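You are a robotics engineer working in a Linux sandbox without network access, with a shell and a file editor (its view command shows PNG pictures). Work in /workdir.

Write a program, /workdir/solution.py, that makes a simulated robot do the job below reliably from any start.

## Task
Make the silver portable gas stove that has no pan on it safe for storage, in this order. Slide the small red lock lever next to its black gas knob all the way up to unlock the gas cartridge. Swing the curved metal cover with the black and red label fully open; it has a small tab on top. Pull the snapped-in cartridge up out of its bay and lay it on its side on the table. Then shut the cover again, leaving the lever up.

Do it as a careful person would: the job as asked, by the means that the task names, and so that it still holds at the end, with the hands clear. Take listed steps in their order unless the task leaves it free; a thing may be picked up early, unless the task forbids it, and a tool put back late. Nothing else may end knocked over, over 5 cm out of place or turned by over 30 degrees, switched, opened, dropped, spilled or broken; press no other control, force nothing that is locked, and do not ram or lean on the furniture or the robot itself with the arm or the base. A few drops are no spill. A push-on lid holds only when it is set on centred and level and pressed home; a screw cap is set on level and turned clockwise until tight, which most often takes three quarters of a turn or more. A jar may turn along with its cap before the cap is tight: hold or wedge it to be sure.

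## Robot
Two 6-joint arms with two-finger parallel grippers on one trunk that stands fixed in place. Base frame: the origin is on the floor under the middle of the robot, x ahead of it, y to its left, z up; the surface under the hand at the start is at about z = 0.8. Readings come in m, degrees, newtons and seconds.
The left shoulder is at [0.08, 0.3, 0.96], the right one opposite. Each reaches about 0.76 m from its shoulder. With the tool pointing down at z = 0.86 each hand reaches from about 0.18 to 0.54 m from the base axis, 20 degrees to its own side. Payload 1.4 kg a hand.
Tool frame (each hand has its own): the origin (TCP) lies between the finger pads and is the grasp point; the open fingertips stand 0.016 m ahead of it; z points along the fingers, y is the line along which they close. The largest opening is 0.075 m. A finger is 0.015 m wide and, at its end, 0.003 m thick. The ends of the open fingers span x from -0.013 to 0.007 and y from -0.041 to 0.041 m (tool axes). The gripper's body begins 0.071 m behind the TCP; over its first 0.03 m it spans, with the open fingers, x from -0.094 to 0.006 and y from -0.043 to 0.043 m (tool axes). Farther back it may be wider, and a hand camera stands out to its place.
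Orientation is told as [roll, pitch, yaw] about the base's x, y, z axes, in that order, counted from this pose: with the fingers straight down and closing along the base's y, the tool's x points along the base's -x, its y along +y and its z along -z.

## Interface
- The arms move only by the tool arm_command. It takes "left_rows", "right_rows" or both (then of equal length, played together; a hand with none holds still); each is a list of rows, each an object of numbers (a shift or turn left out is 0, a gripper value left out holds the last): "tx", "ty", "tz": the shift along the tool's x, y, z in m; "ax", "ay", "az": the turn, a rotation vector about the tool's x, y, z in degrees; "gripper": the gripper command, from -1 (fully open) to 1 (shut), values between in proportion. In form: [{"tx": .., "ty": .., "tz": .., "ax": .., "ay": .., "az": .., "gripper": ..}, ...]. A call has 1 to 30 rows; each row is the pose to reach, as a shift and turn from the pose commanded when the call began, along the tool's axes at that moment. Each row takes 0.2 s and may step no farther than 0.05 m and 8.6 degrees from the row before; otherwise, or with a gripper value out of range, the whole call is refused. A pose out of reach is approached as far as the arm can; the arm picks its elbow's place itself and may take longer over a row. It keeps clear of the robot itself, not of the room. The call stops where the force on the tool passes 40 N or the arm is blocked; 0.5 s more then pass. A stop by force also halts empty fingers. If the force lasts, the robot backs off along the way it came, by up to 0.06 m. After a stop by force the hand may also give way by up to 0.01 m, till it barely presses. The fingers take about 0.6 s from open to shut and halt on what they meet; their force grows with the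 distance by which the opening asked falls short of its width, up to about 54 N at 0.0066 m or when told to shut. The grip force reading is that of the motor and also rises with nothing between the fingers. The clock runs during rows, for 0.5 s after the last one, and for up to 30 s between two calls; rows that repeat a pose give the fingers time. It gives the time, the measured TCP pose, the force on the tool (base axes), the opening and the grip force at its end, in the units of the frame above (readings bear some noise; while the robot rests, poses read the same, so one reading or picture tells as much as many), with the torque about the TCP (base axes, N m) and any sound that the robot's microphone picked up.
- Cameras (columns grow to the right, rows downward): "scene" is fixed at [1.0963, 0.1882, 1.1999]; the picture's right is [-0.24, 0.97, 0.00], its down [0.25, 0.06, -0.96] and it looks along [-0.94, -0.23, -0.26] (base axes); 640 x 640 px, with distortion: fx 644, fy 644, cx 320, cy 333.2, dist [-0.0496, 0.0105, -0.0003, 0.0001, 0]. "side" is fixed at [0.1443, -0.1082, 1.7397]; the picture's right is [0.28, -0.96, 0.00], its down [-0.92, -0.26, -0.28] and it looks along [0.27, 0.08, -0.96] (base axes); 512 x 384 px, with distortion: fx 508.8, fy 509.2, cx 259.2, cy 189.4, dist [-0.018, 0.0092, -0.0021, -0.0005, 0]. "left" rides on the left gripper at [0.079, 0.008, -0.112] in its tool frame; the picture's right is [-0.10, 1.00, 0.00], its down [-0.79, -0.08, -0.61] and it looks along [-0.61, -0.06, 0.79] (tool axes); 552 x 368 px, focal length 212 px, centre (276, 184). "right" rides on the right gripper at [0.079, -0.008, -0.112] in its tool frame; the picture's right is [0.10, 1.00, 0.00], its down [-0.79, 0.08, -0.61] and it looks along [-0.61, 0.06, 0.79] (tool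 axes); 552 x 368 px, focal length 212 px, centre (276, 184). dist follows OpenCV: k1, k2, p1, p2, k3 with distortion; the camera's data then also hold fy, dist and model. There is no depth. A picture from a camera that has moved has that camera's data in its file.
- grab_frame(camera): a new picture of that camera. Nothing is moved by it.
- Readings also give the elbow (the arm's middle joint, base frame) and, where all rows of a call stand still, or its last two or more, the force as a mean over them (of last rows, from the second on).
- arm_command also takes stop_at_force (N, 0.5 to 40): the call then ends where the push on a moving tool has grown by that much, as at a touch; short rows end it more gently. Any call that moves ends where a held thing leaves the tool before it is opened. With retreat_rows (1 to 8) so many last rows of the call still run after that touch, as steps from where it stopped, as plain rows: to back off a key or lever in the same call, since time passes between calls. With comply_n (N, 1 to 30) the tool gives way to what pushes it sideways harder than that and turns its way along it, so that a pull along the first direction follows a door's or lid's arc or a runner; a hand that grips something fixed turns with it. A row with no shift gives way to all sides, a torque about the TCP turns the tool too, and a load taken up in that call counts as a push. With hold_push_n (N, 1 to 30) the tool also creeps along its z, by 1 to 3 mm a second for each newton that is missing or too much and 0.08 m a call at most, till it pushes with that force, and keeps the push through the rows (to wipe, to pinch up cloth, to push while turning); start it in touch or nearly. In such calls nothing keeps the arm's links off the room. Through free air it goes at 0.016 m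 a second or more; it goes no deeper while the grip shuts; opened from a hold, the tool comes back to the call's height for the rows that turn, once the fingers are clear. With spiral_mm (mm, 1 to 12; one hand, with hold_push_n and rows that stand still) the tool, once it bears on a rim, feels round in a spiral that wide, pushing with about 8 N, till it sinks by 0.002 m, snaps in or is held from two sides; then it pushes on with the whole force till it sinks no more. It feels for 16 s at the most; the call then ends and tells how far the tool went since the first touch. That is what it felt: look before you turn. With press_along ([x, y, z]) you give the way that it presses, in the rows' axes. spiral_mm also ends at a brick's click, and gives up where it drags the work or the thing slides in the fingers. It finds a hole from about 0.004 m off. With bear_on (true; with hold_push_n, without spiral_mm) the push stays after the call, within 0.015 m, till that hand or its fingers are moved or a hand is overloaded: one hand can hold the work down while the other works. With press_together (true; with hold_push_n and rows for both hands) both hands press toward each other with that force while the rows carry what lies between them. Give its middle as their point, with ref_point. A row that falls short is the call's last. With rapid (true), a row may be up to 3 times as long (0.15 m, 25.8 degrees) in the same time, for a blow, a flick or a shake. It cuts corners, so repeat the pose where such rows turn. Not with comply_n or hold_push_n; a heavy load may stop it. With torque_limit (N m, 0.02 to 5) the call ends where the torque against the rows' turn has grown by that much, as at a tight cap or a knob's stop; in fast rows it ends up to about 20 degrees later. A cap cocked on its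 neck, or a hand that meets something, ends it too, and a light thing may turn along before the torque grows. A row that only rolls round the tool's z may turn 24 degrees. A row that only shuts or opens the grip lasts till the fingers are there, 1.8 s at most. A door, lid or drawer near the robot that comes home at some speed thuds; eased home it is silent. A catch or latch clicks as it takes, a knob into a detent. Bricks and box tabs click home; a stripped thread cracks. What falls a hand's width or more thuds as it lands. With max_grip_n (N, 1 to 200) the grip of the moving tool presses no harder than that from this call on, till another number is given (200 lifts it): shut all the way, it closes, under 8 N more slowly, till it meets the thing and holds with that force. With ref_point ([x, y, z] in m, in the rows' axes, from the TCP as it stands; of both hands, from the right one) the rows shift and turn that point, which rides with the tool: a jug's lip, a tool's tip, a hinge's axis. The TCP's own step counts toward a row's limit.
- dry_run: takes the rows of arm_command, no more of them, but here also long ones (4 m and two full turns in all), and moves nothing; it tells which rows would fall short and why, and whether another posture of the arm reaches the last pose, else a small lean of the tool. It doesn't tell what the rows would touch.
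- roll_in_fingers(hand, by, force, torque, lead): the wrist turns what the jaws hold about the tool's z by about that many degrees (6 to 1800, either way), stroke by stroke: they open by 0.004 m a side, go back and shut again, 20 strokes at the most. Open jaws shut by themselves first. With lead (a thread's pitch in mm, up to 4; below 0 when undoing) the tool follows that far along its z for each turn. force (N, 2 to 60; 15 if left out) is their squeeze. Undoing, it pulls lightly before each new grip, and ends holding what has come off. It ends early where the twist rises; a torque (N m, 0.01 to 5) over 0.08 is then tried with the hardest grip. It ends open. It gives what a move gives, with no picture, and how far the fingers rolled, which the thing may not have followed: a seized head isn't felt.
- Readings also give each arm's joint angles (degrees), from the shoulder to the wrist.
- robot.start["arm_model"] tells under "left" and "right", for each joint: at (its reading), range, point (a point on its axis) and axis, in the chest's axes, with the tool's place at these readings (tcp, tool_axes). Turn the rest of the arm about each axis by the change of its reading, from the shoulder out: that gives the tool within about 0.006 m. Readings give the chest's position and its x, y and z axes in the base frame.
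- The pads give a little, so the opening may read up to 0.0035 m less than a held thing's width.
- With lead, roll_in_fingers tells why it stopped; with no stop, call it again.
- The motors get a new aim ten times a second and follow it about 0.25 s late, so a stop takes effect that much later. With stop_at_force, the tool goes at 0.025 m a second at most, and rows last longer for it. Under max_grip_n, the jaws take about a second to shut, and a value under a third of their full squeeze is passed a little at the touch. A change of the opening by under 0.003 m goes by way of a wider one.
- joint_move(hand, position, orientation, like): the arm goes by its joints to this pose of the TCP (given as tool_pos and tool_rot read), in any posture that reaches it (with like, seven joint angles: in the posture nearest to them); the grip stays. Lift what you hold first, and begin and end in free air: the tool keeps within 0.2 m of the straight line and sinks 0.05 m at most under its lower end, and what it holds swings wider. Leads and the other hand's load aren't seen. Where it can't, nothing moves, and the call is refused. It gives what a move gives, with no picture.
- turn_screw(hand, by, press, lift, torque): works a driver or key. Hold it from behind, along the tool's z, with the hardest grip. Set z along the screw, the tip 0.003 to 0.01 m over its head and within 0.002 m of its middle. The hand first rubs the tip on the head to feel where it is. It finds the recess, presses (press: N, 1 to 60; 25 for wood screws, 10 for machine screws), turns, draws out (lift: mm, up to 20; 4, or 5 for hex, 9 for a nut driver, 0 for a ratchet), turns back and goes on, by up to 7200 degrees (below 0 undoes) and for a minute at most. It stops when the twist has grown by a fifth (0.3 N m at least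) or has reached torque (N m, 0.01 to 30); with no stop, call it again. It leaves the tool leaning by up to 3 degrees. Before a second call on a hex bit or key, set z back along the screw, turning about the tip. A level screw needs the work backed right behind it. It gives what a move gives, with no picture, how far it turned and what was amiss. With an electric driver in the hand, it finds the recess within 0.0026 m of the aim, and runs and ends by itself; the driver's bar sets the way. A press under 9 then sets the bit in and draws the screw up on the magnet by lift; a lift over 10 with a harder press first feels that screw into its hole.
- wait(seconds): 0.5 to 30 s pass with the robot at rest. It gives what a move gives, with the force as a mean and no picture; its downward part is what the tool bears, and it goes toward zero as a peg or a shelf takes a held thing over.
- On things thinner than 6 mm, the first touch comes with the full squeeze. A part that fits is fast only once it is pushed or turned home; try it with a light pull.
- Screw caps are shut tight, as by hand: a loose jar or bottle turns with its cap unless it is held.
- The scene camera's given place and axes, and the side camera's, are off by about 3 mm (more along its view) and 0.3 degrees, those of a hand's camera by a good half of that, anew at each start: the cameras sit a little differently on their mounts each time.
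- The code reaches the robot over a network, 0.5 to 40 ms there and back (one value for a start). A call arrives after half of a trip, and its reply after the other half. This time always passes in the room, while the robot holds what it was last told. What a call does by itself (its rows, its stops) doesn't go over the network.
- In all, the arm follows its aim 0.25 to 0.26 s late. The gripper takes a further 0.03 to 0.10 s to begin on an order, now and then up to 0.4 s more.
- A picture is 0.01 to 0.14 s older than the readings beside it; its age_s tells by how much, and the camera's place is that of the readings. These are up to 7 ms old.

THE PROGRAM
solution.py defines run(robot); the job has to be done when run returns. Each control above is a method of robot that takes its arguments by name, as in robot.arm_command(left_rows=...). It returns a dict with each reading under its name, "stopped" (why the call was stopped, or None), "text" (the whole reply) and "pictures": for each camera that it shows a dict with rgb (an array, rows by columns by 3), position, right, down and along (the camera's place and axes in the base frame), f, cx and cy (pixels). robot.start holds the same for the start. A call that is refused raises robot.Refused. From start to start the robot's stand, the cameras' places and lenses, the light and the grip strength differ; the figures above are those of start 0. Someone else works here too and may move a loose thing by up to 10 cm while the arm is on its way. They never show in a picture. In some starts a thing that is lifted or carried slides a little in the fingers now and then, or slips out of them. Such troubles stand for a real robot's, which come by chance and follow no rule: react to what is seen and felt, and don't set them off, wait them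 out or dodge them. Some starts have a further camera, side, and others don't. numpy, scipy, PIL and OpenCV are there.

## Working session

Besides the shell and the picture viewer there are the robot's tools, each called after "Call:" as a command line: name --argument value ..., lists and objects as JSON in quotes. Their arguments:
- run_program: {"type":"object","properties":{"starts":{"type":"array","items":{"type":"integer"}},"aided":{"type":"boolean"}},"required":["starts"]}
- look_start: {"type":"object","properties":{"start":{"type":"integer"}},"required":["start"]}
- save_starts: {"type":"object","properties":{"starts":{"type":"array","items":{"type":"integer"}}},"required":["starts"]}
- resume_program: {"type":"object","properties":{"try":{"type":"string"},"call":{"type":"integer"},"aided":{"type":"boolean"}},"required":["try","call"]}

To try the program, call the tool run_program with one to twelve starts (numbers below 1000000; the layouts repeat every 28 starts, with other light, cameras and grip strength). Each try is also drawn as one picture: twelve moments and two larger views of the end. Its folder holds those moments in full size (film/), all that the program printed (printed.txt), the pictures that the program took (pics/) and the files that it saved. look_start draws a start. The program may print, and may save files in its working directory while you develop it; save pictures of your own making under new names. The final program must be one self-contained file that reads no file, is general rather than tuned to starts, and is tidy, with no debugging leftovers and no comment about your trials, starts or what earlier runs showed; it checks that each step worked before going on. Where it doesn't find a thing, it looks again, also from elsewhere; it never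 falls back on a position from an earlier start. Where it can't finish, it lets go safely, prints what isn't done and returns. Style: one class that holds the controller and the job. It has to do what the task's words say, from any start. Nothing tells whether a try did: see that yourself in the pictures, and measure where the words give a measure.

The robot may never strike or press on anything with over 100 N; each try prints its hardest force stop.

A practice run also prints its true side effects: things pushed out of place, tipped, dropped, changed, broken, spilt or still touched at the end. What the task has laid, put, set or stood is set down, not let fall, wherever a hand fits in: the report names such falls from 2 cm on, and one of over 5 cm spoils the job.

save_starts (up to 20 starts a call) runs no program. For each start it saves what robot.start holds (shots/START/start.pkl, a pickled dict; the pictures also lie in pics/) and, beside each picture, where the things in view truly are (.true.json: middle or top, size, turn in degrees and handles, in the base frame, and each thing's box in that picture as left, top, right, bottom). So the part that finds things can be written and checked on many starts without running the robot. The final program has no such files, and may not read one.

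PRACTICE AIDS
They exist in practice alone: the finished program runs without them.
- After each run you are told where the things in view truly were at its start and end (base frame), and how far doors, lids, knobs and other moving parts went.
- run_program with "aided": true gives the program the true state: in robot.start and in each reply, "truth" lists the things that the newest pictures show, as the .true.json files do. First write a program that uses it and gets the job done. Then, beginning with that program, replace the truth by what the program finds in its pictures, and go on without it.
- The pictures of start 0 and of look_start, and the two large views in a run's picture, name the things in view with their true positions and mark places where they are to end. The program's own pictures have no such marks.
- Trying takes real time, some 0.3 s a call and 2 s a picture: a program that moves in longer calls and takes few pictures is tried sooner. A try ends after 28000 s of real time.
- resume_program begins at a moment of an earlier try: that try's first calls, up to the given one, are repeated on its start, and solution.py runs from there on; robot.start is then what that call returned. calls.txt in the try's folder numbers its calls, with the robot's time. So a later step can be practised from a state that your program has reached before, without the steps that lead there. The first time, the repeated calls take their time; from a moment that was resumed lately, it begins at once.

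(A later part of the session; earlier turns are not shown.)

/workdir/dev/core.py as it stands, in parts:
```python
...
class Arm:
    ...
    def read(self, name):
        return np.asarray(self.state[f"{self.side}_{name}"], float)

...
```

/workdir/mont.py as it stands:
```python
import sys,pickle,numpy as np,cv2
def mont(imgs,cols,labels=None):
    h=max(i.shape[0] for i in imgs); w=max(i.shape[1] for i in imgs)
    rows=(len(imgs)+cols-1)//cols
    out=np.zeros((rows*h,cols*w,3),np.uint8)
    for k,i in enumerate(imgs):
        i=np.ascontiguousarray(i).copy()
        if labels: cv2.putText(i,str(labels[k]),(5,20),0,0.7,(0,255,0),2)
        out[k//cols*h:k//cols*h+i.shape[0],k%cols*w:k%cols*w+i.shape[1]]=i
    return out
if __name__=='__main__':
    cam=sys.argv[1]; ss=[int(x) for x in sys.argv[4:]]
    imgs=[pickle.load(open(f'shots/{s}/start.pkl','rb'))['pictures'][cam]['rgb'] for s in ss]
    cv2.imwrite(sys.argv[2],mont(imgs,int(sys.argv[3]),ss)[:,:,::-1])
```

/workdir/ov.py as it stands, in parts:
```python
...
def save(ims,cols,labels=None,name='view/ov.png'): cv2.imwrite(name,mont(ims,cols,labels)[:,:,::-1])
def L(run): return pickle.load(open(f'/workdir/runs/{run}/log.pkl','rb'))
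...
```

```bash
cd /workdir && cat src/d_vision.py src/e_job.py
```

```text
# ---------------------------------------------------------------- fitting outlines to a picture

def make_view(picture, tool, opening):
    """A hand camera picture with its geometry, and a mask of what the gripper hides."""
    smooth = cv2.GaussianBlur(picture["rgb"].astype(np.float32), (0, 0), 0.6)
    channels = np.stack([smooth[..., 1] / 100, (smooth[..., 0] - smooth[..., 1]) / 60])
    view = SimpleNamespace(
        eye=1000 * np.asarray(picture["position"], float), tcp=tool[:3, 3],
        axes=np.array([picture[name] for name in ("right", "down", "along")], float),
        focal=picture["f"], centre=np.array([picture["cx"], picture["cy"]]), size=np.array(smooth.shape[1::-1]),
        channels=channels, blurred=np.stack([cv2.GaussianBlur(c, (0, 0), 1.5) for c in channels]),
        hidden=np.zeros(smooth.shape[:2], np.uint8))
    solids = [[(x, side * (opening / 2 + y), z) for x0, x1, y1, z in ((-9, 9, 5, 18), (-60, 14, 30, -56), (-60, 14, 30, -64))
               for x in (x0, x1) for y in (-1.5, y1)] for side in (-1, 1)]
    solids.append([(x, y, z) for x in (-94, 8) for y in (-50, 50) for z in (-50, -100)])
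    for solid in solids:
        cv2.fillConvexPoly(view.hidden, cv2.convexHull(project(view, apply(tool, solid)).astype(np.int32)), 1)
    return view


def project(view, points):
    p = (points - view.eye) @ view.axes.T
    return view.centre + view.focal * p[..., :2] / np.maximum(p[..., 2:], 1.0)


def pixel(view, q):
    q = np.clip(q + 0.5, 0, view.size - 1).astype(int)
    return q[..., 1], q[..., 0]


def in_sight(view, q):
    return ((q > 4) & (q < view.size - 5)).all(-1) & (view.hidden[pixel(view, q)] == 0)


def facing(view, E):
    sight = view.eye - E["point"]
    return (sight * E["normal"]).sum(1) > 0.2 * norm(sight, axis=1)


def visible(view, E):
    return facing(view, E) & in_sight(view, project(view, E["point"]))


def image_normals(view, E):
    """The samples in the picture, and there the unit normals toward their brighter side."""
    q = project(view, E["point"])
    n = (project(view, E["point"] + 0.02 * E["along"]) - q)[:, ::-1] * [-1, 1]
    side = np.sign(((project(view, E["point"] + 0.1 * E["across"]) - q) * n).sum(1, keepdims=True))
    return q, side * n / (norm(n, axis=1, keepdims=True) + 1e-12)


def match(view, E, reach):
    """Per sample: the best edge in the picture within reach, its normal, its offset in pixels and its strength."""
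    q, n = image_normals(view, E)
    s = np.arange(-reach - 1, reach + 1.01, 0.5)
    p = q[:, None] + s[:, None] * n[:, None]
    values = map_coordinates(view.channels, [E["channel"][:, None] + 0 * s, p[..., 1], p[..., 0]], order=1, mode="nearest")
    slope = values[:, 2:] - values[:, :-2]
    before, here, after, s = slope[:, :-2], slope[:, 1:-1], slope[:, 2:], s[2:-2]
    peaks = np.where((here > before) & (here >= after), here, 0)
    best = np.arange(len(q)), (np.minimum(peaks, 0.25) * np.exp(-0.8 * (s / reach) ** 2)).argmax(1)
    bend = np.minimum(before[best] - 2 * here[best] + after[best], -1e-9)
    offset = s[best[1]] + 0.25 * np.clip((before[best] - after[best]) / bend, -1, 1)
    return q + offset[:, None] * n, n, offset, peaks[best]


def support(view, E):
    """How many of the visible samples lie on an edge of the picture, and which share of them that is."""
    E = E[visible(view, E)]
    if len(E) == 0:
        return 0, 0.0
    _, _, offset, strength = match(view, E, 3)
    hits = (np.abs(offset) < 1.2) & (strength > 0.04)
    return int(hits.sum()), float(hits.mean())


def refine(view, model, guess, pivot, spread):
    """The pose near the guess at which the model fits best; `spread` is the guess's doubt in mm and degrees."""
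    def placed(v):
        return about(pivot, v[3:], v[:3]) @ guess

    v, stiffness = np.zeros(6), np.repeat(spread, 3) ** -2.0
    for reach in (8, 6, 4, 3, 2, 2):
        seen = model[visible(view, moved(model, placed(v)))]
        if len(seen) < 10:
            break
        target, n, _, strength = match(view, moved(seen, placed(v)), reach)
        for _ in range(3):
            error, *others = (((project(view, apply(placed(v + d), seen["point"])) - target) * n).sum(1)
                              for d in np.vstack([np.zeros(6), 1e-3 * np.eye(6)]))
            J = (np.array(others) - error) / 1e-3
            weight = (strength > 0.04) / (1 + (4 * error / reach) ** 2) / (0.5 * reach) ** 2
            v = v - np.linalg.solve(J * weight @ J.T + np.diag(stiffness), J @ (weight * error) + stiffness * v)
    return placed(v)


def contrast(view, E, shifts):
    """How well the outline stands out at each of the shifts."""
    E = E[facing(view, E)]
    q, n = project(view, E["point"][:, None] + shifts), 2.5 * image_normals(view, E)[1][:, None]
    bright, dark = (view.blurred[(E["channel"][:, None], *pixel(view, q + side * n))] for side in (1, -1))
    return (np.tanh(3 * (bright - dark)) * in_sight(view, q)).sum(0)


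def search(view, model, guess, span, heights, yaws, keep):
    """The most promising poses on a grid round the guess."""
    shifts = np.stack(np.meshgrid(span, span, heights), -1) @ guess[:3, :3].T
    found = []
    for yaw in yaws:
        T = guess @ pose(rotation=turn(yaw * Z))
        score = contrast(view, moved(model[::2], T), shifts.reshape(-1, 3)).reshape(shifts.shape[:3])
        peaks = score >= maximum_filter(score, (5, 5, 1))
        found += [(value, shift, T) for value, shift in zip(score[peaks], shifts[peaks])]
    return [pose(shift) @ T for _, shift, T in sorted(found, key=lambda f: -f[0])[:keep]]


def best_fit(view, model, guesses, spread):
    """Refines each guess; gives the best pose with its count and share of supported samples."""
    fits = [refine(view, model, T, view.tcp, spread) for T in guesses]
    return max(((T, *support(view, moved(model, T))) for T in fits), key=lambda f: f[1])


def track(view, model, guess):
    """Fits a model that should lie within a finger's width of the guess."""
    for span in (np.arange(-18, 19, 2), np.arange(-6, 7, 2)):
        fit = best_fit(view, model, [guess] + search(view, model, guess, span, span[::2], (-1.5, 0, 1.5), 10), (5, 1.5))
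        guess = fit[0]
    return fit


def lever_rise(view, stove):
    """The height of the lever above its locked place at which its outline fits best."""
    def misfit(rise):
        E = moved(lever_edges(rise, apply(inv(stove), view.eye)), stove)
        _, _, offset, strength = match(view, E, 3)
        return np.where(strength > 0.08, np.minimum(offset ** 2, 4), 4).mean()

    return min(np.arange(0, LEVER_TRAVEL + 0.1, 0.5), key=misfit)


# ---------------------------------------------------------------- the robot and its job

BODY = body_edges()
COVER = {SHUT: shut_cover_edges(), OPEN: open_cover_edges(), None: BODY[:0]}
LOOKOUTS = (hand((400, -90, 1025), 17), hand((330, -60, 1030), 28, yaw=15), hand((400, -230, 1030), 20),
            hand((440, -20, 990), 35), hand((300, -150, 1040), 12))


class StoveJob:
    def __init__(self, robot):
        self.robot = robot
        self.state = robot.start
        self.aim = self.tool()
        self.sounds = []
        self.stove = None
        self.rise = 0.0
        self.cover = SHUT
        self.in_bay = True

    # ------------------------------------------------------------ moving

    def tool(self):
        R = Rotation.from_euler("xyz", self.state["right_tool_rot"], degrees=True).as_matrix()
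        return pose(1000 * np.array(self.state["right_tool_pos"]), R @ FINGERS_DOWN)

    def opening(self):
        return 1000 * self.state["right_grip_width"]

    def here(self):
        """The tool's pose in the stove frame."""
        return inv(self.stove) @ self.tool()

    def play(self, aims, opening=None, **options):
        """Sends base-frame poses as rows; false if the robot stopped on the way."""
        for first in range(0, len(aims), 30):
            rows = []
            for T in aims[first:first + 30]:
                step = inv(self.aim) @ T
                row = dict(zip(("tx", "ty", "tz", "ax", "ay", "az"), np.r_[step[:3, 3] / 1000, rotvec(step[:3, :3])].tolist()))
                rows.append(row if opening is None else dict(row, gripper=1 - 2 * opening / WIDE))
            self.state = self.robot.arm_command(right_rows=rows, **options)
            self.sounds += [text for text in self.state["text"].splitlines() if text.startswith("heard")]
            if self.state["stopped"]:
                self.aim = self.tool()
                return False
            self.aim = T
        return True

    def travel(self, *targets, step=25.0, **options):
        """Goes through base-frame poses on straight lines, by `step` mm a row."""
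        aims, last = [], self.aim
        for T in targets:
            shift, twist = (T - last)[:3, 3], rotvec(T[:3, :3] @ last[:3, :3].T)
            count = int(max(norm(shift) / step, norm(twist) / min(7, 0.6 * step))) + 1
            aims += [pose(last[:3, 3] + shift * k / count, turn(twist * k / count) @ last[:3, :3]) for k in range(1, count + 1)]
            last = T
        return self.play(aims, **options)

    def move(self, *targets, **options):
        """Goes through stove-frame poses."""
        return self.travel(*(self.stove @ T for T in targets), **options)

    def shift(self, vector, **options):
        """Shifts the command along the stove's axes."""
        return self.travel(pose(self.stove[:3, :3] @ vector) @ self.aim, **options)

    def nudge(self, target, gain=1.0, **options):
        """Goes to a stove-frame pose, allowing for how far the soft arm now trails its command."""
        now, wanted = self.tool(), self.stove @ target
        lead = self.aim[:3, 3] + gain * (wanted - now)[:3, 3] - wanted[:3, 3]
        twist = gain * rotvec(wanted[:3, :3] @ now[:3, :3].T)
        return self.travel(pose(wanted[:3, 3] + np.clip(lead, -25, 25), turn(twist) @ self.aim[:3, :3]), **options)

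    def settle(self, target, tolerance=1.5, tries=3):
        for _ in range(tries):
            if norm((self.here() - target)[:3, 3]) > tolerance:
                self.nudge(target, 0.8)

    def grip(self, opening, force=200):
        return self.play([self.aim], opening=opening, max_grip_n=force)

    def heard(self, sound):
        return any(sound in text for text in self.sounds)

    def reaches(self, target):
        """Whether the arm gets to a stove-frame pose with a bent elbow and no joint at its stop."""
        arm = self.robot.start["arm_model"]["right"]
        joints = [k for k, axis in enumerate(arm["axis"]) if any(axis)]
        at, limits, axes = (np.array(arm[name])[joints] for name in ("at", "range", "axis"))
        chest = np.array(self.robot.start["chest position"])
        points = 1000 * (chest + arm["point"])[joints]
        home = pose(1000 * (chest + arm["tcp"]), np.transpose(arm["tool_axes"]))
        low, high = limits[:, 0] + (4, 4, 53, 4, 4, 4), limits[:, 1] - 4

        def miss(angles):
            T = inv(self.stove @ target)
            for point, axis, angle in zip(points, axes, angles - at):
                T = T @ about(point, angle * axis)
            T = T @ home
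            return np.r_[T[:3, 3], 3 * rotvec(T[:3, :3])]

        return least_squares(miss, np.clip(at, low, high), bounds=(low, high), x_scale=100, max_nfev=25).cost < 1

    def least_pitch(self, pose_at, lowest, highest):
        """The pitch nearest to fingers-down at which the arm reaches pose_at(pitch)."""
        return next((pitch for pitch in range(lowest, highest, 2) if self.reaches(pose_at(pitch))), highest)

    # ------------------------------------------------------------ looking

    def view(self):
        return make_view(self.robot.grab_frame(camera="right")["pictures"]["right"], self.tool(), self.opening())

    def outline(self, view):
        """The stove's edges in the state in which it was last seen."""
        eye = apply(inv(self.stove), view.eye)
        parts = [BODY, COVER[self.cover], lever_edges(self.rise, eye)]
        if self.cover == OPEN and self.in_bay:
            parts.append(cartridge_edges(pose(BAY), eye))
        return join(*parts)

    def glance(self):
        """Fits the stove anew from where the hand is; raises LookupError if it is not where it was."""
        view = self.view()
        stove, count, share = track(view, self.outline(view), self.stove)
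        if count < 40 or share < 0.5:
            raise LookupError("the stove is not where it was")
        self.stove = stove
        return view

    def overview(self):
        place = (-150, -135, 215)
        return hand(place, self.least_pitch(lambda pitch: hand(place, pitch), 15, 45))

    def find_stove(self):
        """Brings the hand over the stove's front, wherever it now stands, and gives the view from there."""
        lookouts = list(LOOKOUTS)
        for _ in range(2 * len(LOOKOUTS)):
            if self.stove is not None:
                self.move(self.overview(), opening=WIDE)
            elif lookouts:
                self.travel(lookouts.pop(0), opening=WIDE)
            else:
                break
            view = self.view()
            guesses = search(view, BODY, pose((550, 30, TABLE_Z)), np.arange(-222, 223, 6), [0], range(-30, 31, 6), 8)
            stove, count, share = track(view, BODY, best_fit(view, BODY, guesses, (20, 4))[0])
            self.stove = stove if count > 100 and share > 0.65 else None
            if self.stove is not None and norm((self.here() - self.overview())[:3, 3]) < 70:
                return view
        raise RuntimeError("the stove was not found")

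    def survey(self):
        """Reads off the state of the cover, the lever and the bay."""
        view = self.find_stove()
        self.cover, best = None, 0.6
        for angle in (SHUT, OPEN):
            stove = refine(view, join(BODY, COVER[angle]), self.stove, view.tcp, (5, 1.5))
            share = min(support(view, moved(part, stove))[1] for part in (BODY, COVER[angle]))
            if share > best:
                self.cover, best, self.stove = angle, share, stove
        self.rise = lever_rise(view, self.stove)
        if self.cover == OPEN:
            self.in_bay = support(view, cartridge_edges(self.stove @ pose(BAY), view.eye))[1] > 0.5

    # ------------------------------------------------------------ the steps

    def raise_lever(self):
        """Pinches the lever from the front, one finger over and one under it, and lifts until it clicks."""
        def pinch(offset):
            return hand(LEVER + self.rise * Z + offset, 70, spin=90, yaw=5)

        gate = hand((-175, -70, 130), 45, spin=60)
        self.move(gate, pinch((-45, 0, 35)), opening=20)
        self.glance()
        self.nudge(pinch((-26, 0, 3)), step=15)
        self.rise = lever_rise(self.glance(), self.stove)
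        self.settle(pinch((-24, 0, 2)))
        self.nudge(pinch((0, 0, 0)), step=6)
        self.glance()
        self.settle(pinch((0, 0, 0)), 2, 2)
        self.grip(0, force=10)
        if 4 < self.opening() < 16:
            self.sounds, top = [], self.here()[2, 3] + LEVER_TRAVEL - self.rise
            for _ in range(14):
                if self.heard("click") or self.here()[2, 3] > top + 6 or not self.shift(5 * Z):
                    break
            self.shift(3 * Z)
            self.shift(-10 * Z)
        self.grip(20)
        self.shift((-35, 0, 8), step=10)
        self.move(gate)

    def open_cover(self):
        """Lifts the cover by its tab with one fingertip, then pushes it over from inside."""
        def left_tip(point, lean, pitch):
            return hand(point, pitch, lean) @ pose((0, -WIDE / 2, -FINGERTIP))

        pitch = self.least_pitch(lambda pitch: left_tip((5, -46, 100), -15, pitch), 30, 62)
        self.move(left_tip((-90, -46, 160), -15, pitch), opening=WIDE)
        self.glance()
        if self.cover == SHUT:
            self.nudge(left_tip((0, -44, 112), -15, pitch))
            self.glance()
            beside = left_tip((8, -46, 77), -15, pitch)
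            self.nudge(beside, step=10)
            self.settle(beside, 2, 2)
            for angle in range(0, 49, 8):
                self.nudge(left_tip(round_hinge(29 + angle, 100.5, 8), -15 + 0.35 * angle, pitch), step=8)
        self.move(left_tip((8, -70, 140), 0, pitch), step=15)
        tips = pose((0, 0, -FINGERTIP))
        self.move(hand((8, -65, 140), pitch) @ tips, opening=1)
        self.move(*(hand(round_hinge(angle, radius, 8), pitch) @ tips for angle, radius in ((43, 112), (58, 88), (75, 85), (90, 85), (105, 85), (122, 85))), step=10)
        self.move(hand((-10, -175, 160), pitch) @ tips)

    def move_cartridge(self):
        """Pulls the cartridge out of its bay, carries it over the open cover and sets it down."""
        def grasp_at(pitch):
            return hand(BAY + (17 - 2.0 * max(pitch - 24, 0)) * X, pitch, lean) @ pose((0, -1, -2))

        def carried(point, lean):
            return hand(point, self.least_pitch(lambda pitch: hand(point, pitch, lean), pitch, pitch + 12), lean)

        lean = 24
        pitch = self.least_pitch(lambda pitch: pose(15 * Z) @ grasp_at(pitch), 20, 50)
        grasp = grasp_at(pitch)
        out = turn(lean * X) @ Z
        self.move(pose(90 * out - 50 * X) @ grasp, opening=WIDE)
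        self.glance()
        self.nudge(pose(42 * out) @ grasp, step=15)
        self.glance()
        self.settle(pose(35 * out) @ grasp, 2, 2)
        self.nudge(pose(15 * out) @ grasp, step=8)
        self.nudge(grasp, step=6)
        self.settle(grasp, 3, 1)
        self.grip(0)
        if self.holds():
            self.shift((3, 0, 25), step=6)
            for height in (25, 45, 68):
                self.nudge(carried(grasp[:3, 3] + (3, 0, height), lean), step=10)
            self.nudge(carried(grasp[:3, 3] + (-35, -30, 120), lean), step=15)
            self.nudge(carried(grasp[:3, 3] + (-35, -170, 120), 10))
            self.move(hand((0, -330, 135), pitch), hand((0, -330, 65), pitch))
            self.set_down()
        self.grip(WIDE)
        self.shift(70 * Z, step=10)

    def holds(self):
        return self.opening() > 1.6 * CARTRIDGE_RADIUS

    def set_down(self):
        """Lowers the load until the arm stays behind its command, then takes the push off again."""
        free, pressed = (self.tool() - self.aim)[2, 3], 0
        for _ in range(12):
            self.shift(-8 * Z, step=5)
            lag = (self.tool() - self.aim)[2, 3]
            pressed = lag - free
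            if pressed > 15 or not self.holds():
                break
        self.shift(max(pressed - 4, 0) * Z)

    def shut_cover(self):
        """Pushes the cover over from outside and presses its tab home."""
        def tips(point, lean, pitch):
            return hand(point, pitch, lean) @ pose((0, 0, -FINGERTIP))

        pitch = self.least_pitch(lambda pitch: tips((8, -70, 95), 12, pitch), 25, 60)
        self.move(tips((-100, -190, 170), 10, 25), opening=1)
        self.glance()
        self.move(tips((8, -258, 140), 20, pitch))
        self.nudge(tips((8, -255, 87), 20, pitch), step=12)
        for angle, radius, lean in ((138, 92, 20), (115, 92, 20), (92, 92, 20), (72, 95, 17), (55, 97, 14), (43, 98, 12), (33, 98, 12)):
            self.nudge(tips(round_hinge(angle, radius, 8), lean, pitch), step=8)
        self.move(tips((0, -75, 140), 12, pitch), step=15)

    def next_step(self):
        if self.rise < LEVER_TRAVEL - 5:
            return self.raise_lever
        if self.in_bay:
            return self.move_cartridge if self.cover == OPEN else self.open_cover
        return None if self.cover == SHUT else self.shut_cover

    def back_off(self):
        """Draws the hand back along its fingers and up, clear of the stove."""
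        self.travel(pose(60 * Z) @ self.aim @ pose(-30 * Z))

    def work(self):
        for _ in range(12):
            self.survey()
            step = self.next_step()
            if step is None:
                return
            try:
                step()
            except LookupError:
                self.back_off()


def run(robot):
    StoveJob(robot).work()
```

```bash
cd /workdir && cat src/z_debug.py; cat sm.py; cat tr.sh; cat vz.py; cat ov.py; ls; ls runs | tail -30
```

```text
import pickle,time
np.set_printoptions(precision=1,suppress=True,linewidth=200)
class Spy:
    def __init__(s,robot):
        s.r=robot;s.start=robot.start;s.Refused=robot.Refused;s.log=[];s.f=open('trace.txt','w');s.job=None;s.th={};s.n=0;s.note(robot.start);s.step=''
    def note(s,o):
        for t in o.get('truth') or []: s.th[t['name'].replace('spare gas stove ','')]=t
    def p(s,*a): print(*a,file=s.f,flush=True)
    def tr(s):
        t=s.th;return ' '.join(f"{n}={t[k].get('now',t[k]['centre'])}" for n,k in(('lev','lock lever'),('lid','cartridge lid'),('knob','gas knob'),('st','spare gas stove'),('can','gas cartridge')) if k in t)
    def __getattr__(s,name):
        def f(**kw):
            o=getattr(s.r,name)(**kw);s.note(o);j=s.job;s.n+=1
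            if name=='grab_frame':
                c=dict(o['pictures'][kw['camera']]);c.update(cam=kw['camera'],read={k:v for k,v in j.state.items() if k not in('pictures','text')},truth=dict(s.th),stove=j.stove,tag=f'c{s.n}',side='right',step=s.step,
                    belief={k:getattr(j,k,None) for k in('rise','cover','in_bay','cartridge')});s.log.append(c)
                s.p(f'#{s.n} pic',len(s.log)-1,kw['camera'],s.tr())
            elif 'time' in o:
                old=j.state;j.state=o;T=j.here() if j.stove is not None else j.tool();j.state=old;h='right'
                snd=[l for l in o['text'].split('\n') if l.split(':')[0] not in s.start or l.startswith('stopped')]
                s.p(f"#{s.n} t={o['time']:.1f} n={len(kw.get(h+'_rows',[]))}",T[:3,3],'F',o[h+'_ft_force'],'w',o[h+'_grip_width'],'q',[round(x) for x in o[h+'_joint angles']],*snd)
            return o
        return f
    def save(s): pickle.dump(s.log,open('log.pkl','wb'))
def run(robot):
    global track
    s=Spy(robot);j=StoveJob(s);s.job=j
    if robot.start['time']>0:
        T=j.tool();j.state=s.joint_move(hand='right',position=list(robot.start['right_tool_pos']),orientation=list(robot.start['right_tool_rot']));j.aim=T
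        exec(RESUME)
    tr0=track
    def track(view,model,guess):
        f=tr0(view,model,guess);s.p('  track',f[1],round(f[2],2),'d',apply(inv(f[0]),view.tcp)-apply(inv(guess),view.tcp),'at',apply(inv(f[0]),view.tcp),'rot',rotvec(f[0][:3,:3]));return f
    def wrap(name):
        g=getattr(j,name)
        def f(*a,**k):
            if name!='survey': s.p('==',name)
            s.step=name
            try: return g(*a,**k)
            except Exception as e: s.p('!!',name,repr(e));raise
            finally:
                if name=='survey': c=getattr(j,'cartridge',None);s.p('  survey rise',j.rise,'cover',j.cover,'bay',getattr(j,'in_bay',None),None if c is None else (c[:3,3],c[:3,0].round(2).tolist()))
        f.__name__=name;setattr(j,name,f)
    for n in('survey','raise_lever','open_cover','move_cartridge','shut_cover','set_down','back_off'): wrap(n)
    try: j.work()
    finally: s.save()
RESUME=''
import sys,glob,re
for d in sorted(glob.glob(f'runs/{sys.argv[1]}*')):
    t=open(d+'/trace.txt').read().split('\n');o=[];minel=999;last=''
    for l in t:
        if l.startswith('=='): o.append('|'+l[3:8])
        elif l.startswith('!!'): o.append(l)
        elif l.startswith('  track'): w=l.split();o.append(f'{w[1]}/{w[2][1:]}')
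        elif l.startswith('  survey'): w=l.split();o.append(f'r{w[2]}')
        elif ' t=' in l:
            q=re.search(r'q \[([^\]]*)\](.*)',l);minel=min(minel,int(q[1].split(',')[3]))
            if q[2].strip(): o.append('<'+q[2].strip().replace('heard: ','')[:90]+'>')
        elif ' pic ' in l:
            m=re.search(r'st=\[([^\]]*)\]',l)
            if m:
                p=[float(x) for x in m[1].split(',')]
                if last and max(abs(a-b) for a,b in zip(p,last))>0.0035: o.append(f'MOVED{p}')
                last=p
    print(d[5:],'elbow',minel,' '.join(o))
d=${1:-$(ls -d runs/* | tail -1)}; echo $d; sed "s/ q \[[^]]*\]//; s/ right / /" $d/trace.txt | cut -c1-190
import os
import sys,pickle,cv2,numpy as np
from mont import mont
from geo import proj,crop
L=pickle.load(open(sys.argv[1]+'/log.pkl','rb'))
idx=[int(x) for x in sys.argv[3:]] or range(len(L));im=[]
for i in idx:
    c=L[i];a=(255*(c['rgb']/255.)**0.65).astype(np.uint8)
    if c['cam'] in('left','right'): a=cv2.resize(a[20:260,116:436],None,fx=1.5,fy=1.5,interpolation=cv2.INTER_CUBIC) if os.environ.get('Z') else a
    else:
        p=np.array(c['read'][c['side']+'_tool_pos']);d=np.linalg.norm(p-c['position']);r=0.14*c['f']/d
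        a=crop(a,proj(c,p)[0],r,240/r)[60:420]
    im.append(a)
cv2.imwrite('view/log.png',mont(im,int(sys.argv[2]),[f"{i} {L[i].get('tag','')}" for i in idx])[:,:,::-1])
import sys,pickle,numpy as np,cv2
for f in('a_geometry','b_edges','c_model','d_vision'): exec(open(f'/workdir/src/{f}.py').read())
from mont import mont
np.set_printoptions(precision=1,suppress=True,linewidth=200)
def tool_of(c):
    r=c['read'];h=c['cam']
    R=Rotation.from_euler('xyz',r[h+'_tool_rot'],degrees=True).as_matrix()
    return pose(1000*np.array(r[h+'_tool_pos']),R@FINGERS_DOWN),1000*r[h+'_grip_width']
def view_of(c):
    v=make_view(c,*tool_of(c));v.rgb=c['rgb'];return v
def draw(v,E,k=3,box=None,extra=None):
    im=(255*(v.rgb/255.)**0.65).astype(np.uint8)
    im=cv2.resize(im,None,fx=k,fy=k,interpolation=cv2.INTER_CUBIC)
    E=E[visible(v,E)]
    if len(E):
        q=project(v,E['point']);_,_,off,st=match(v,E,3)
        for p,o,s in zip(q,off,st):
            cv2.circle(im,tuple(((p+0.5)*k).astype(int)),2 if k>1.5 else 1,(0,255,0) if abs(o)<1.2 and s>0.04 else (0,80,255),-1)
    if extra is not None:
        for p in project(v,extra): cv2.circle(im,tuple(((p+0.5)*k).astype(int)),1,(255,0,255),-1)
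    if box: im=im[int(box[1]*k):int(box[3]*k),int(box[0]*k):int(box[2]*k)]
    return im
def save(ims,cols,labels=None,name='view/ov.png'): cv2.imwrite(name,mont(ims,cols,labels)[:,:,::-1])
def L(run): return pickle.load(open(f'/workdir/runs/{run}/log.pkl','rb'))
def true_model(c,v,T):
    t=c['truth'];lid=t['cartridge lid']['now'];M=[body_edges(),lever_edges(26-1000*t['lock lever']['now'],apply(inv(T),v.eye))]
    if lid<0.5: M.append(shut_cover_edges())
    if lid>104:
        M.append(open_cover_edges())
        g=np.array(t['gas cartridge']['centre'])-t['spare gas stove']['centre']
        if abs(g[1]+0.101)<0.003 and g[2]<0.004: M.append(cartridge_edges(pose((P.gx,P.gy,P.gz)),apply(inv(T),v.eye)))
    return join(*M)
ba.out
ba.py
ba2.py
build.sh
dev
errs.pkl
fit1.py
geo.py
kin.py
m.pkl
model.py
mont.py
ov.py
pics
rect.py
runs
shots
show_truth.py
sm.py
solution.py
src
start0
t.py
tr.sh
view
vlog.py
vz.py
003_start0
004_start1
004_start2
004_start3
005_start16
006_start16
007_start16
008_start16
009_start16
010_start16
011_start16
012_start4
012_start5
012_start6
012_start7
013_start10
013_start8
013_start9
014_start11
014_start12
014_start13
014_start14
014_start15
014_start17
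014_start18
014_start9
```

```bash
cd /workdir && python3 - <<'E'
s=open('src/z_debug.py').read()
s=s.replace("""snd=[l for l in o['text'].split('\\n') if l.split(':')[0] not in s.start or l.startswith('stopped')]""","""snd=[l for l in o['text'].split('\\n') if (l.split(':')[0] not in s.start or l.startswith('stopped')) and 'joints allow' not in l and 'mean force' not in l]""")
open('src/z_debug.py','w').write(s)
E
ls runs/014_start17; sed -n 1,3p runs/014_start17/trace.txt | cut -c1-600; grep -n "stopped" runs/014_start17/trace.txt | cut -c1-900
```

```text
calls.txt
film
film.png
log.pkl
pics
printed.txt
solution.py
trace.txt
#1 t=2.8 n=11 [ 399.2  -91.  1026.2] F [-6.6, -5.6, -5.4] w 0.0749 q [32, 25, 0, 63, 77, 98, 30] right joints allow a turn about the tool's z of: [80.0, -150.0]
#2 pic 0 right lev=0.026 lid=-0.0 knob=-0.0 st=[0.5, 0.052, 0.849] can=[0.51, -0.049, 0.852]
  track 203 0.77 d [-10.4  -6.8  13.8] at [-109.  -131.1  234.1] rot [-0.2  4.  -2.4]
75:#59 t=72.6 n=3 [ 22.1 -97.9 129.8] F [2.5, 0.3, 0.2] w 0.0 q [22, 44, 0, 60, 48, 78, 33] right joints allow a turn about the tool's z of: [80.0, -150.0] stopped in row 3 (right hand): the held thing left the tool; the commanded pose is now the measured one
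```

```bash
cd /workdir && sed -i "s/ right joints allow a turn about the tool's z of: \[[^]]*\]//; s/ [a-z_]*mean force[^]]*\]//g" runs/014_*/trace.txt && sh tr.sh runs/014_start17 | sed -n '58,90p'; sh tr.sh runs/014_start18 | sed -n '58,90p'
```

```text
#46 pic 7 lev=0.0 lid=105.0 knob=0.0 st=[0.501, 0.052, 0.849] can=[0.51, -0.049, 0.852]
  track 205 0.84 d [-10.2  -8.1   8.2] at [-150.3 -126.5  222.8] rot [-1.2  3.2 -2.2]
  survey rise 26.0 cover 105.0 bay True None
== move_cartridge
#47 t=59.3 n=6 [ -38.  -138.4  139.9] F [0.4, 0.7, 1.5] w 0.0744
#48 pic 8 lev=0.0 lid=105.0 knob=0.0 st=[0.501, 0.052, 0.849] can=[0.51, -0.049, 0.852]
  track 164 0.83 d [ -2.8 -14.    2.1] at [ -40.9 -152.4  142. ] rot [-1.   4.  -3.1]
#49 t=61.5 n=6 [  12.1 -124.1   89. ] F [-6.5, -2.7, -1.7] w 0.0744
#50 pic 9 lev=0.0 lid=105.0 knob=0.0 st=[0.501, 0.052, 0.849] can=[0.51, -0.049, 0.852]
  track 106 0.67 d [-2.  -6.8 -5.7] at [  10.1 -130.9   83.2] rot [-1.8  4.5 -3.3]
#51 t=62.7 n=1 [  15.6 -119.6   86. ] F [-7.6, -3.8, -0.1] w 0.0744
#52 t=63.4 n=1 [  14.2 -115.5   86.5] F [-5.3, -2.1, 0.5] w 0.0744
#53 t=64.6 n=3 [  13.3 -108.4   71.6] F [-1.4, -1.7, 1.4] w 0.0744
#54 t=65.9 n=4 [  14.6 -102.9   54.5] F [1.6, -0.4, 2.8] w 0.0744
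#55 t=67.4 n=1 [  14.7 -102.    54.7] F [-1.3, -1.7, 2.8] w 0.0654
#56 t=68.9 n=5 [  15.1 -101.8   56.9] F [-9.4, -4.0, -6.8] w 0.0654
#57 t=70.1 n=3 [   9.1 -108.9   64.9] F [1.2, 0.2, -5.5] w 0.0654 heard: pop
#58 t=71.4 n=4 [  19.9 -102.    99.1] F [0.8, 0.8, -2.5] w 0.0664
#59 t=72.6 n=3 [ 22.1 -97.9 129.8] F [2.5, 0.3, 0.2] w 0.0 stopped in row 3 (right hand): the held thing left the tool; the commanded pose is now the measured one
#60 t=74.2 n=5 [ -20.2 -131.2  167.7] F [-5.6, 0.1, -2.7] w 0.0
#61 t=75.9 n=6 [ -21.  -270.6  176.5] F [6.2, 0.9, 2.7] w 0.0
#62 t=77.7 n=6 [   0.1 -326.2   69.1] F [0.7, 0.6, 2.1] w 0.0
== set_down
#63 t=78.6 n=2 [   0.6 -326.2   63.1] F [-0.2, -0.3, 3.8] w 0.0
#64 t=79.3 n=1 [   0.8 -326.4   62.9] F [-0.7, 1.0, 1.3] w 0.0
#65 t=80.5 n=1 [   0.6 -327.1   60.6] F [-3.2, -0.6, 1.2] w 0.0748
#66 t=82.6 n=8 [  -0.7 -327.8  117.6] F [0.3, 0.2, -1.8] w 0.0748
#67 t=85.4 n=11 [-151.3 -135.7  216.7] F [-2.5, -3.6, -1.5] w 0.0748
#68 pic 10 lev=0.0004 lid=105.0 knob=-0.0 st=[0.5, 0.052, 0.849] can=[0.516, -0.041, 0.851]
  track 187 0.78 d [-10.   -5.3   9.7] at [-146.3 -106.6  229.4] rot [ 0.1  2.8 -1.7]
  survey rise 26.0 cover 105.0 bay False None
== shut_cover
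#69 t=88.6 n=4 [-106.  -191.9  182.7] F [2.5, 1.9, 1.5] w 0.0
  track 220 0.92 d [ 2.1  0.7 -1.3] at [-154.7 -138.5  208.3] rot [ 2.5 -2.6 -1.9]
  survey rise 26.0 cover 105.0 bay True None
== move_cartridge
#46 t=58.0 n=6 [ -40.  -140.4  136.4] F [-2.7, 0.6, 0.7] w 0.0747
#47 pic 8 lev=0.0 lid=105.0 knob=0.0 st=[0.55, 0.052, 0.849] can=[0.56, -0.049, 0.852]
  track 168 0.88 d [0.9 2.4 5. ] at [ -39.1 -138.   141.4] rot [ 2.  -2.6 -2.2]
#48 t=60.1 n=5 [  17.3 -117.6   95. ] F [-10.8, -2.8, -1.1] w 0.0747
#49 pic 9 lev=0.0 lid=105.0 knob=0.0 st=[0.55, 0.052, 0.849] can=[0.56, -0.049, 0.852]
  track 153 0.86 d [ 2.4 -1.4  2.3] at [  19.6 -119.    97.4] rot [ 1.7 -2.4 -2.5]
#50 t=61.2 n=1 [  15.7 -118.5   89.4] F [4.9, 2.1, 3.1] w 0.0747
#51 t=62.0 n=1 [  13.5 -118.1   87. ] F [-3.2, -1.5, 0.6] w 0.0747
#52 t=63.1 n=3 [  13.9 -107.8   68.9] F [6.0, 0.2, 1.3] w 0.0747
#53 t=64.2 n=3 [  14.1 -103.1   53.9] F [1.3, -0.4, 1.8] w 0.0747
#54 t=65.6 n=1 [ 14.7 -99.9  54.8] F [-6.1, -0.6, 0.9] w 0.0653
#55 t=67.2 n=5 [  14.4 -101.2   57.6] F [-11.9, -2.5, -7.8] w 0.0654
#56 t=68.3 n=3 [   7.8 -109.2   71.8] F [8.6, 2.7, -2.7] w 0.0654 heard: pop
#57 t=69.5 n=3 [  15.1 -105.1   85.7] F [7.9, 2.7, -2.5] w 0.0654
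#58 t=70.6 n=3 [  17.8 -102.1  115.3] F [10.6, 4.5, -0.5] w 0.0661
#59 t=72.0 n=5 [   5.1 -110.1  172.2] F [-7.8, -2.4, -3.1] w 0.0001 stopped in row 5 (right hand): the held thing left the tool; the commanded pose is now the measured one
#60 t=74.0 n=7 [ -17.2 -270.3  166.1] F [9.9, 1.1, 2.7] w 0.0001
#61 t=75.7 n=6 [   3.7 -327.6   68.6] F [-0.7, 0.4, 2.0] w 0.0001
== set_down
#62 t=76.6 n=2 [   3.9 -326.8   62.2] F [-4.5, 0.2, 0.9] w 0.0001
#63 t=77.3 n=1 [   3.9 -326.7   62.3] F [-2.4, -0.1, 0.7] w 0.0001
#64 t=78.6 n=1 [   3.3 -328.1   59.1] F [0.3, 0.0, 0.8] w 0.0748
#65 t=80.5 n=7 [  -0.7 -328.   114.2] F [-4.2, -0.1, -4.3] w 0.0748
#66 t=83.3 n=11 [-149.3 -136.4  212.4] F [-5.1, -5.1, -4.3] w 0.0748
#67 pic 10 lev=0.0 lid=105.0 knob=-0.0 st=[0.55, 0.052, 0.849] can=[0.563, -0.068, 0.852]
  track 217 0.92 d [ 2.6  0.2 -2. ] at [-152.7 -134.4  208.7] rot [ 2.6 -2.6 -2.1]
  survey rise 26.0 cover 105.0 bay False None
== shut_cover
#68 t=86.5 n=4 [-105.2 -192.8  178.8] F [5.3, 2.8, 2.4] w 0.0
#69 pic 11 lev=0.0 lid=105.0 knob=-0.0 st=[0.55, 0.052, 0.849] can=[0.563, -0.068, 0.852]
```

```bash
cd /workdir && for s in 9 11 15; do sh tr.sh runs/014_start$s | awk '/== move_cart/,/== shut/' ; done
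```

```text
== move_cartridge
#50 t=61.4 n=5 [ -49.  -138.8  142.7] F [-5.5, -1.2, 0.8] w 0.0745
#51 pic 8 lev=0.0 lid=105.0 knob=-0.0 st=[0.601, 0.052, 0.849] can=[0.61, -0.049, 0.852]
  track 180 0.87 d [-5.9 -3.1 -1.1] at [ -54.9 -141.9  141.5] rot [ 0.4  2.7 -0.7]
#52 t=63.7 n=6 [  -0.5 -121.1   85.9] F [-13.3, -3.6, -0.8] w 0.0745
#53 pic 9 lev=0.0 lid=105.0 knob=-0.0 st=[0.601, 0.052, 0.849] can=[0.61, -0.049, 0.852]
  track 123 0.9 d [-0.3 -1.7 -4.7] at [  -0.8 -122.7   81.2] rot [-1.1  3.  -0.3]
#54 t=64.8 n=1 [   3.3 -119.7   86.2] F [-14.7, -4.1, -2.2] w 0.0745
#55 t=65.6 n=1 [   2.6 -116.7   85.4] F [-10.4, -2.9, -1.3] w 0.0745
#56 t=66.7 n=3 [   1.7 -107.8   71.4] F [1.6, -0.2, 2.0] w 0.0745
#57 t=68.0 n=4 [   0.7 -102.4   54.1] F [0.2, -1.3, 1.9] w 0.0745
#58 t=69.5 n=1 [   0.9 -101.4   54.1] F [-4.7, -1.2, 1.9] w 0.0657
#59 t=71.0 n=5 [   0.  -101.3   55.4] F [-8.0, -3.2, -5.6] w 0.0658
#60 t=72.2 n=3 [  -2.2 -101.7   55.9] F [11.7, 2.2, -7.2] w 0.0658
#61 t=73.7 n=4 [  -8.7 -103.9   61.8] F [8.6, 3.6, -8.8] w 0.0657
#62 t=74.9 n=3 [  -1.8 -107.3   92.5] F [8.2, 3.3, -2.5] w 0.0657 heard: pop
#63 t=76.5 n=5 [ -16.4 -127.   167. ] F [1.3, 0.7, -4.5] w 0.0657
#64 t=78.4 n=6 [ -38.2 -272.4  175.8] F [-7.6, -0.2, -7.3] w 0.0657
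#65 t=80.3 n=7 [ -10.7 -328.3   50.9] F [-2.0, 0.9, -1.1] w 0.0657
== set_down
#66 t=81.3 n=2 [ -10.9 -328.5   45.3] F [3.5, 0.4, -1.9] w 0.0657
#67 t=82.2 n=2 [  -9.9 -328.2   39.9] F [-1.3, 0.1, -1.2] w 0.0657
#68 t=83.1 n=2 [  -5.8 -328.2   36.3] F [-4.6, 0.7, -0.7] w 0.0657
#69 t=84.1 n=2 [  -3.  -327.8   34. ] F [1.5, 0.8, 1.6] w 0.0657
#70 t=85.0 n=2 [  -1.5 -327.4   29.4] F [2.8, 0.2, 2.7] w 0.0657
#71 t=85.7 n=1 [  -3.1 -328.4   31.1] F [-6.6, 0.0, -3.3] w 0.0657
#72 t=87.1 n=1 [  -3.3 -327.5   30.5] F [0.5, 0.6, 0.6] w 0.0749
#73 t=89.2 n=8 [   0.  -328.4  101.4] F [-3.7, -0.1, -2.6] w 0.0749
#74 t=92.2 n=11 [-151.8 -132.1  211.4] F [-6.7, -5.5, -4.9] w 0.0749
#75 pic 10 lev=0.0001 lid=105.0 knob=-0.0 st=[0.595, 0.05, 0.849] can=[0.604, -0.266, 0.833]
  track 238 0.91 d [-0.2  0.1  0.1] at [-135.2 -126.9  219.2] rot [ 0.2  2.9 -3.1]
  survey rise 25.5 cover 105.0 bay False None
== shut_cover
== move_cartridge
#48 t=59.2 n=6 [ -37.3 -138.2  142.3] F [-5.8, -1.1, -1.0] w 0.0748
#49 pic 8 lev=0.0 lid=105.0 knob=0.0 st=[0.55, 0.052, 0.849] can=[0.56, -0.049, 0.852]
  track 168 0.88 d [-1.8 -1.3  3.6] at [ -39.1 -139.5  145.9] rot [-0.6  0.6 -0.1]
#50 t=61.4 n=6 [  12.9 -121.1   88.8] F [-8.1, -1.1, -0.8] w 0.0748
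#51 pic 9 lev=0.0 lid=105.0 knob=0.0 st=[0.55, 0.052, 0.849] can=[0.56, -0.049, 0.852]
  track 132 0.78 d [-0.8 -1.9 -1.2] at [  12.  -123.    87.6] rot [-0.8  0.4 -0.4]
#52 t=62.7 n=1 [  12.9 -120.    86.9] F [-6.0, -2.5, -1.1] w 0.0748
#53 t=63.4 n=1 [  16.  -116.9   86.6] F [-0.4, -1.0, 1.2] w 0.0748
#54 t=64.6 n=3 [  13.4 -108.8   69.7] F [3.5, 0.1, 1.8] w 0.0748
#55 t=66.0 n=3 [  14.1 -102.    53.7] F [-10.2, -4.3, -0.2] w 0.0749
#56 t=67.6 n=1 [ 15.  -98.5  54.9] F [-3.1, -2.6, 0.5] w 0.0655
#57 t=69.1 n=5 [ 15.4 -98.4  57.3] F [-10.9, -3.9, -5.8] w 0.0655
#58 t=70.4 n=3 [ 13.7 -99.9  58.3] F [6.1, 1.6, -8.5] w 0.0655
#59 t=71.8 n=4 [  10.7 -109.5   99.7] F [-1.0, -0.3, -3.5] w 0.0656 heard: pop
#60 t=73.0 n=3 [  11.6 -107.8  110.6] F [7.9, 3.1, -3.0] w 0.0656
#61 t=74.6 n=5 [ -14.6 -129.9  170.3] F [1.2, 1.6, -3.9] w 0.0656
#62 t=76.4 n=6 [ -21.2 -269.1  179.2] F [-4.9, 0.0, -6.9] w 0.0656
#63 t=78.3 n=7 [  -6.3 -327.6   60.6] F [4.6, 1.2, -1.2] w 0.0655
== set_down
#64 t=79.2 n=2 [  -6.1 -328.3   52.7] F [0.7, 0.7, -1.1] w 0.0655
#65 t=80.3 n=2 [  -6.2 -327.6   44.6] F [5.8, 0.3, -2.1] w 0.0655
#66 t=81.3 n=2 [  -6.8 -328.5   37.2] F [0.4, 0.4, -0.1] w 0.0655
#67 t=82.2 n=2 [  -6.  -328.6   32.7] F [2.0, 1.1, 1.3] w 0.0656
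#68 t=83.1 n=2 [  -5.9 -328.7   32.4] F [5.5, 1.4, 4.4] w 0.0656
#69 t=84.0 n=2 [  -5.8 -328.6   31.9] F [5.1, 1.2, 8.2] w 0.0656
#70 t=84.8 n=1 [  -5.8 -328.4   33. ] F [2.6, 0.6, 1.0] w 0.0655
#71 t=86.5 n=1 [  -6.  -327.5   32.9] F [-0.4, 0.6, 0.4] w 0.0751
#72 t=88.5 n=7 [  -2.1 -328.7   92.5] F [-1.7, -0.5, -2.6] w 0.0751
#73 t=91.2 n=11 [-150.6 -136.   216.2] F [-4.6, -4.4, -3.5] w 0.0751
#74 pic 10 lev=0.0002 lid=105.0 knob=-0.0 st=[0.545, 0.049, 0.849] can=[0.538, -0.275, 0.833]
  track 215 0.89 d [-3.1  1.   3.5] at [-143.4 -133.3  219.1] rot [-0.2  1.6 -1.7]
  survey rise 26.0 cover 105.0 bay False None
== shut_cover
== move_cartridge
#49 t=60.0 n=6 [ -35.9 -138.9  140.8] F [4.2, 1.6, 2.6] w 0.0749
#50 pic 8 lev=0.0 lid=105.0 knob=0.0 st=[0.5, 0.052, 0.849] can=[0.51, -0.049, 0.852]
  track 172 0.9 d [-2.4 -2.6  1.9] at [ -38.3 -141.5  142.6] rot [-0.4  1.1 -0.2]
#51 t=62.3 n=6 [   8.8 -122.4   86.8] F [-5.6, -1.2, -0.3] w 0.0749
#52 pic 9 lev=0.0 lid=105.0 knob=0.0 st=[0.5, 0.052, 0.849] can=[0.51, -0.049, 0.852]
  track 128 0.78 d [-1.1 -2.  -1. ] at [   7.6 -124.3   85.7] rot [-0.4  0.7 -0.3]
#53 t=63.5 n=1 [  14.5 -118.9   86.8] F [-8.5, -2.8, -0.7] w 0.0749
#54 t=64.3 n=1 [  14.1 -117.5   86.4] F [-3.6, -1.9, 0.3] w 0.0749
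#55 t=65.4 n=3 [  17.  -106.8   72.1] F [5.1, 1.8, 1.9] w 0.0749
#56 t=66.7 n=4 [  13.3 -103.2   52.5] F [-6.7, -2.1, 2.0] w 0.0749
#57 t=68.2 n=1 [  13.4 -100.    52.7] F [-0.6, 0.4, 0.6] w 0.0655
#58 t=69.7 n=5 [   9.6 -101.7   55.9] F [-6.7, -2.3, -6.3] w 0.0656
#59 t=70.9 n=3 [   8.5 -108.2   64.7] F [-0.7, 0.0, -5.5] w 0.0655 heard: pop
#60 t=72.2 n=4 [  17.4 -103.9   91.2] F [-2.0, -0.1, -6.4] w 0.0655
#61 t=73.4 n=3 [  16.4 -102.7  114.9] F [2.4, -0.1, -5.8] w 0.0655
#62 t=74.9 n=5 [ -14.2 -128.4  178.5] F [6.7, 2.6, -1.3] w 0.0655
#63 t=76.7 n=6 [ -22.5 -271.9  174.7] F [5.8, 1.2, -2.7] w 0.065
#64 t=78.6 n=7 [  -6.  -327.8   60.1] F [0.1, -0.1, -1.3] w 0.065
== set_down
#65 t=79.5 n=2 [  -5.9 -328.5   52.7] F [1.1, -0.2, -1.2] w 0.065
#66 t=80.5 n=2 [  -6.9 -328.5   44.9] F [-0.6, 0.4, -0.7] w 0.065
#67 t=81.4 n=2 [  -6.9 -328.5   37. ] F [0.7, 0.9, -1.1] w 0.065
#68 t=82.3 n=2 [  -6.8 -328.6   31.3] F [-0.7, 0.6, 0.6] w 0.065
#69 t=83.2 n=2 [  -6.7 -328.6   31. ] F [0.5, 0.9, 4.9] w 0.065
#70 t=84.2 n=2 [  -6.6 -328.5   30.8] F [0.6, 0.6, 7.1] w 0.065
#71 t=84.9 n=1 [  -6.6 -328.4   31.5] F [-2.0, 0.5, 0.3] w 0.065
#72 t=86.3 n=1 [  -6.8 -328.1   31.5] F [-0.7, 0.1, 0.0] w 0.0748
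#73 t=88.4 n=8 [  -1.3 -328.5   92.1] F [-1.0, -0.1, -2.8] w 0.0748
#74 t=91.2 n=11 [-149.8 -135.2  215.9] F [-2.4, -2.8, -2.2] w 0.0748
#75 pic 10 lev=0.0 lid=105.0 knob=-0.0 st=[0.498, 0.05, 0.849] can=[0.489, -0.286, 0.832]
  track 222 0.92 d [-1.1  0.6  1.4] at [-146.3 -129.7  216.9] rot [-0.4  2.  -0.5]
  survey rise 26.0 cover 105.0 bay False None
== shut_cover
```

```bash
cd /workdir && python3 - <<'E'
from ov import *
ims=[]
for r,i in(('014_start17',10),('014_start18',10),('014_start15',10),('014_start9',10)):
    c=L(r)[i];print(r,c['truth']['gas cartridge']);ims.append(cv2.resize((255*(c['rgb']/255.)**0.65).astype(np.uint8),None,fx=1.6,fy=1.6,interpolation=cv2.INTER_CUBIC))
save(ims,2)
E
cat runs/014_start17/printed.txt; tail -3 runs/014_start17/calls.txt
```

```text
014_start17 {'name': 'gas cartridge', 'centre': [0.516, -0.041, 0.851], 'size': [0.066, 0.184, 0.066], 'yaw': -89.0, 'tilt': 34, 'foot_top_z': [0.806, 0.897]}
014_start18 {'name': 'gas cartridge', 'centre': [0.563, -0.068, 0.852], 'size': [0.066, 0.184, 0.066], 'yaw': -91.0, 'tilt': 3, 'foot_top_z': [0.817, 0.887]}
014_start15 {'name': 'gas cartridge', 'centre': [0.489, -0.286, 0.832], 'size': [0.066, 0.184, 0.066], 'yaw': -89.0, 'tilt': 11, 'foot_top_z': [0.794, 0.871]}
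014_start9 {'name': 'gas cartridge', 'centre': [0.604, -0.266, 0.833], 'size': [0.066, 0.184, 0.066], 'yaw': -89.0, 'tilt': 38, 'foot_top_z': [0.787, 0.879]}
80 104.4 s arm_command
81 106.3 s arm_command
82 106.3 s grab_frame
```

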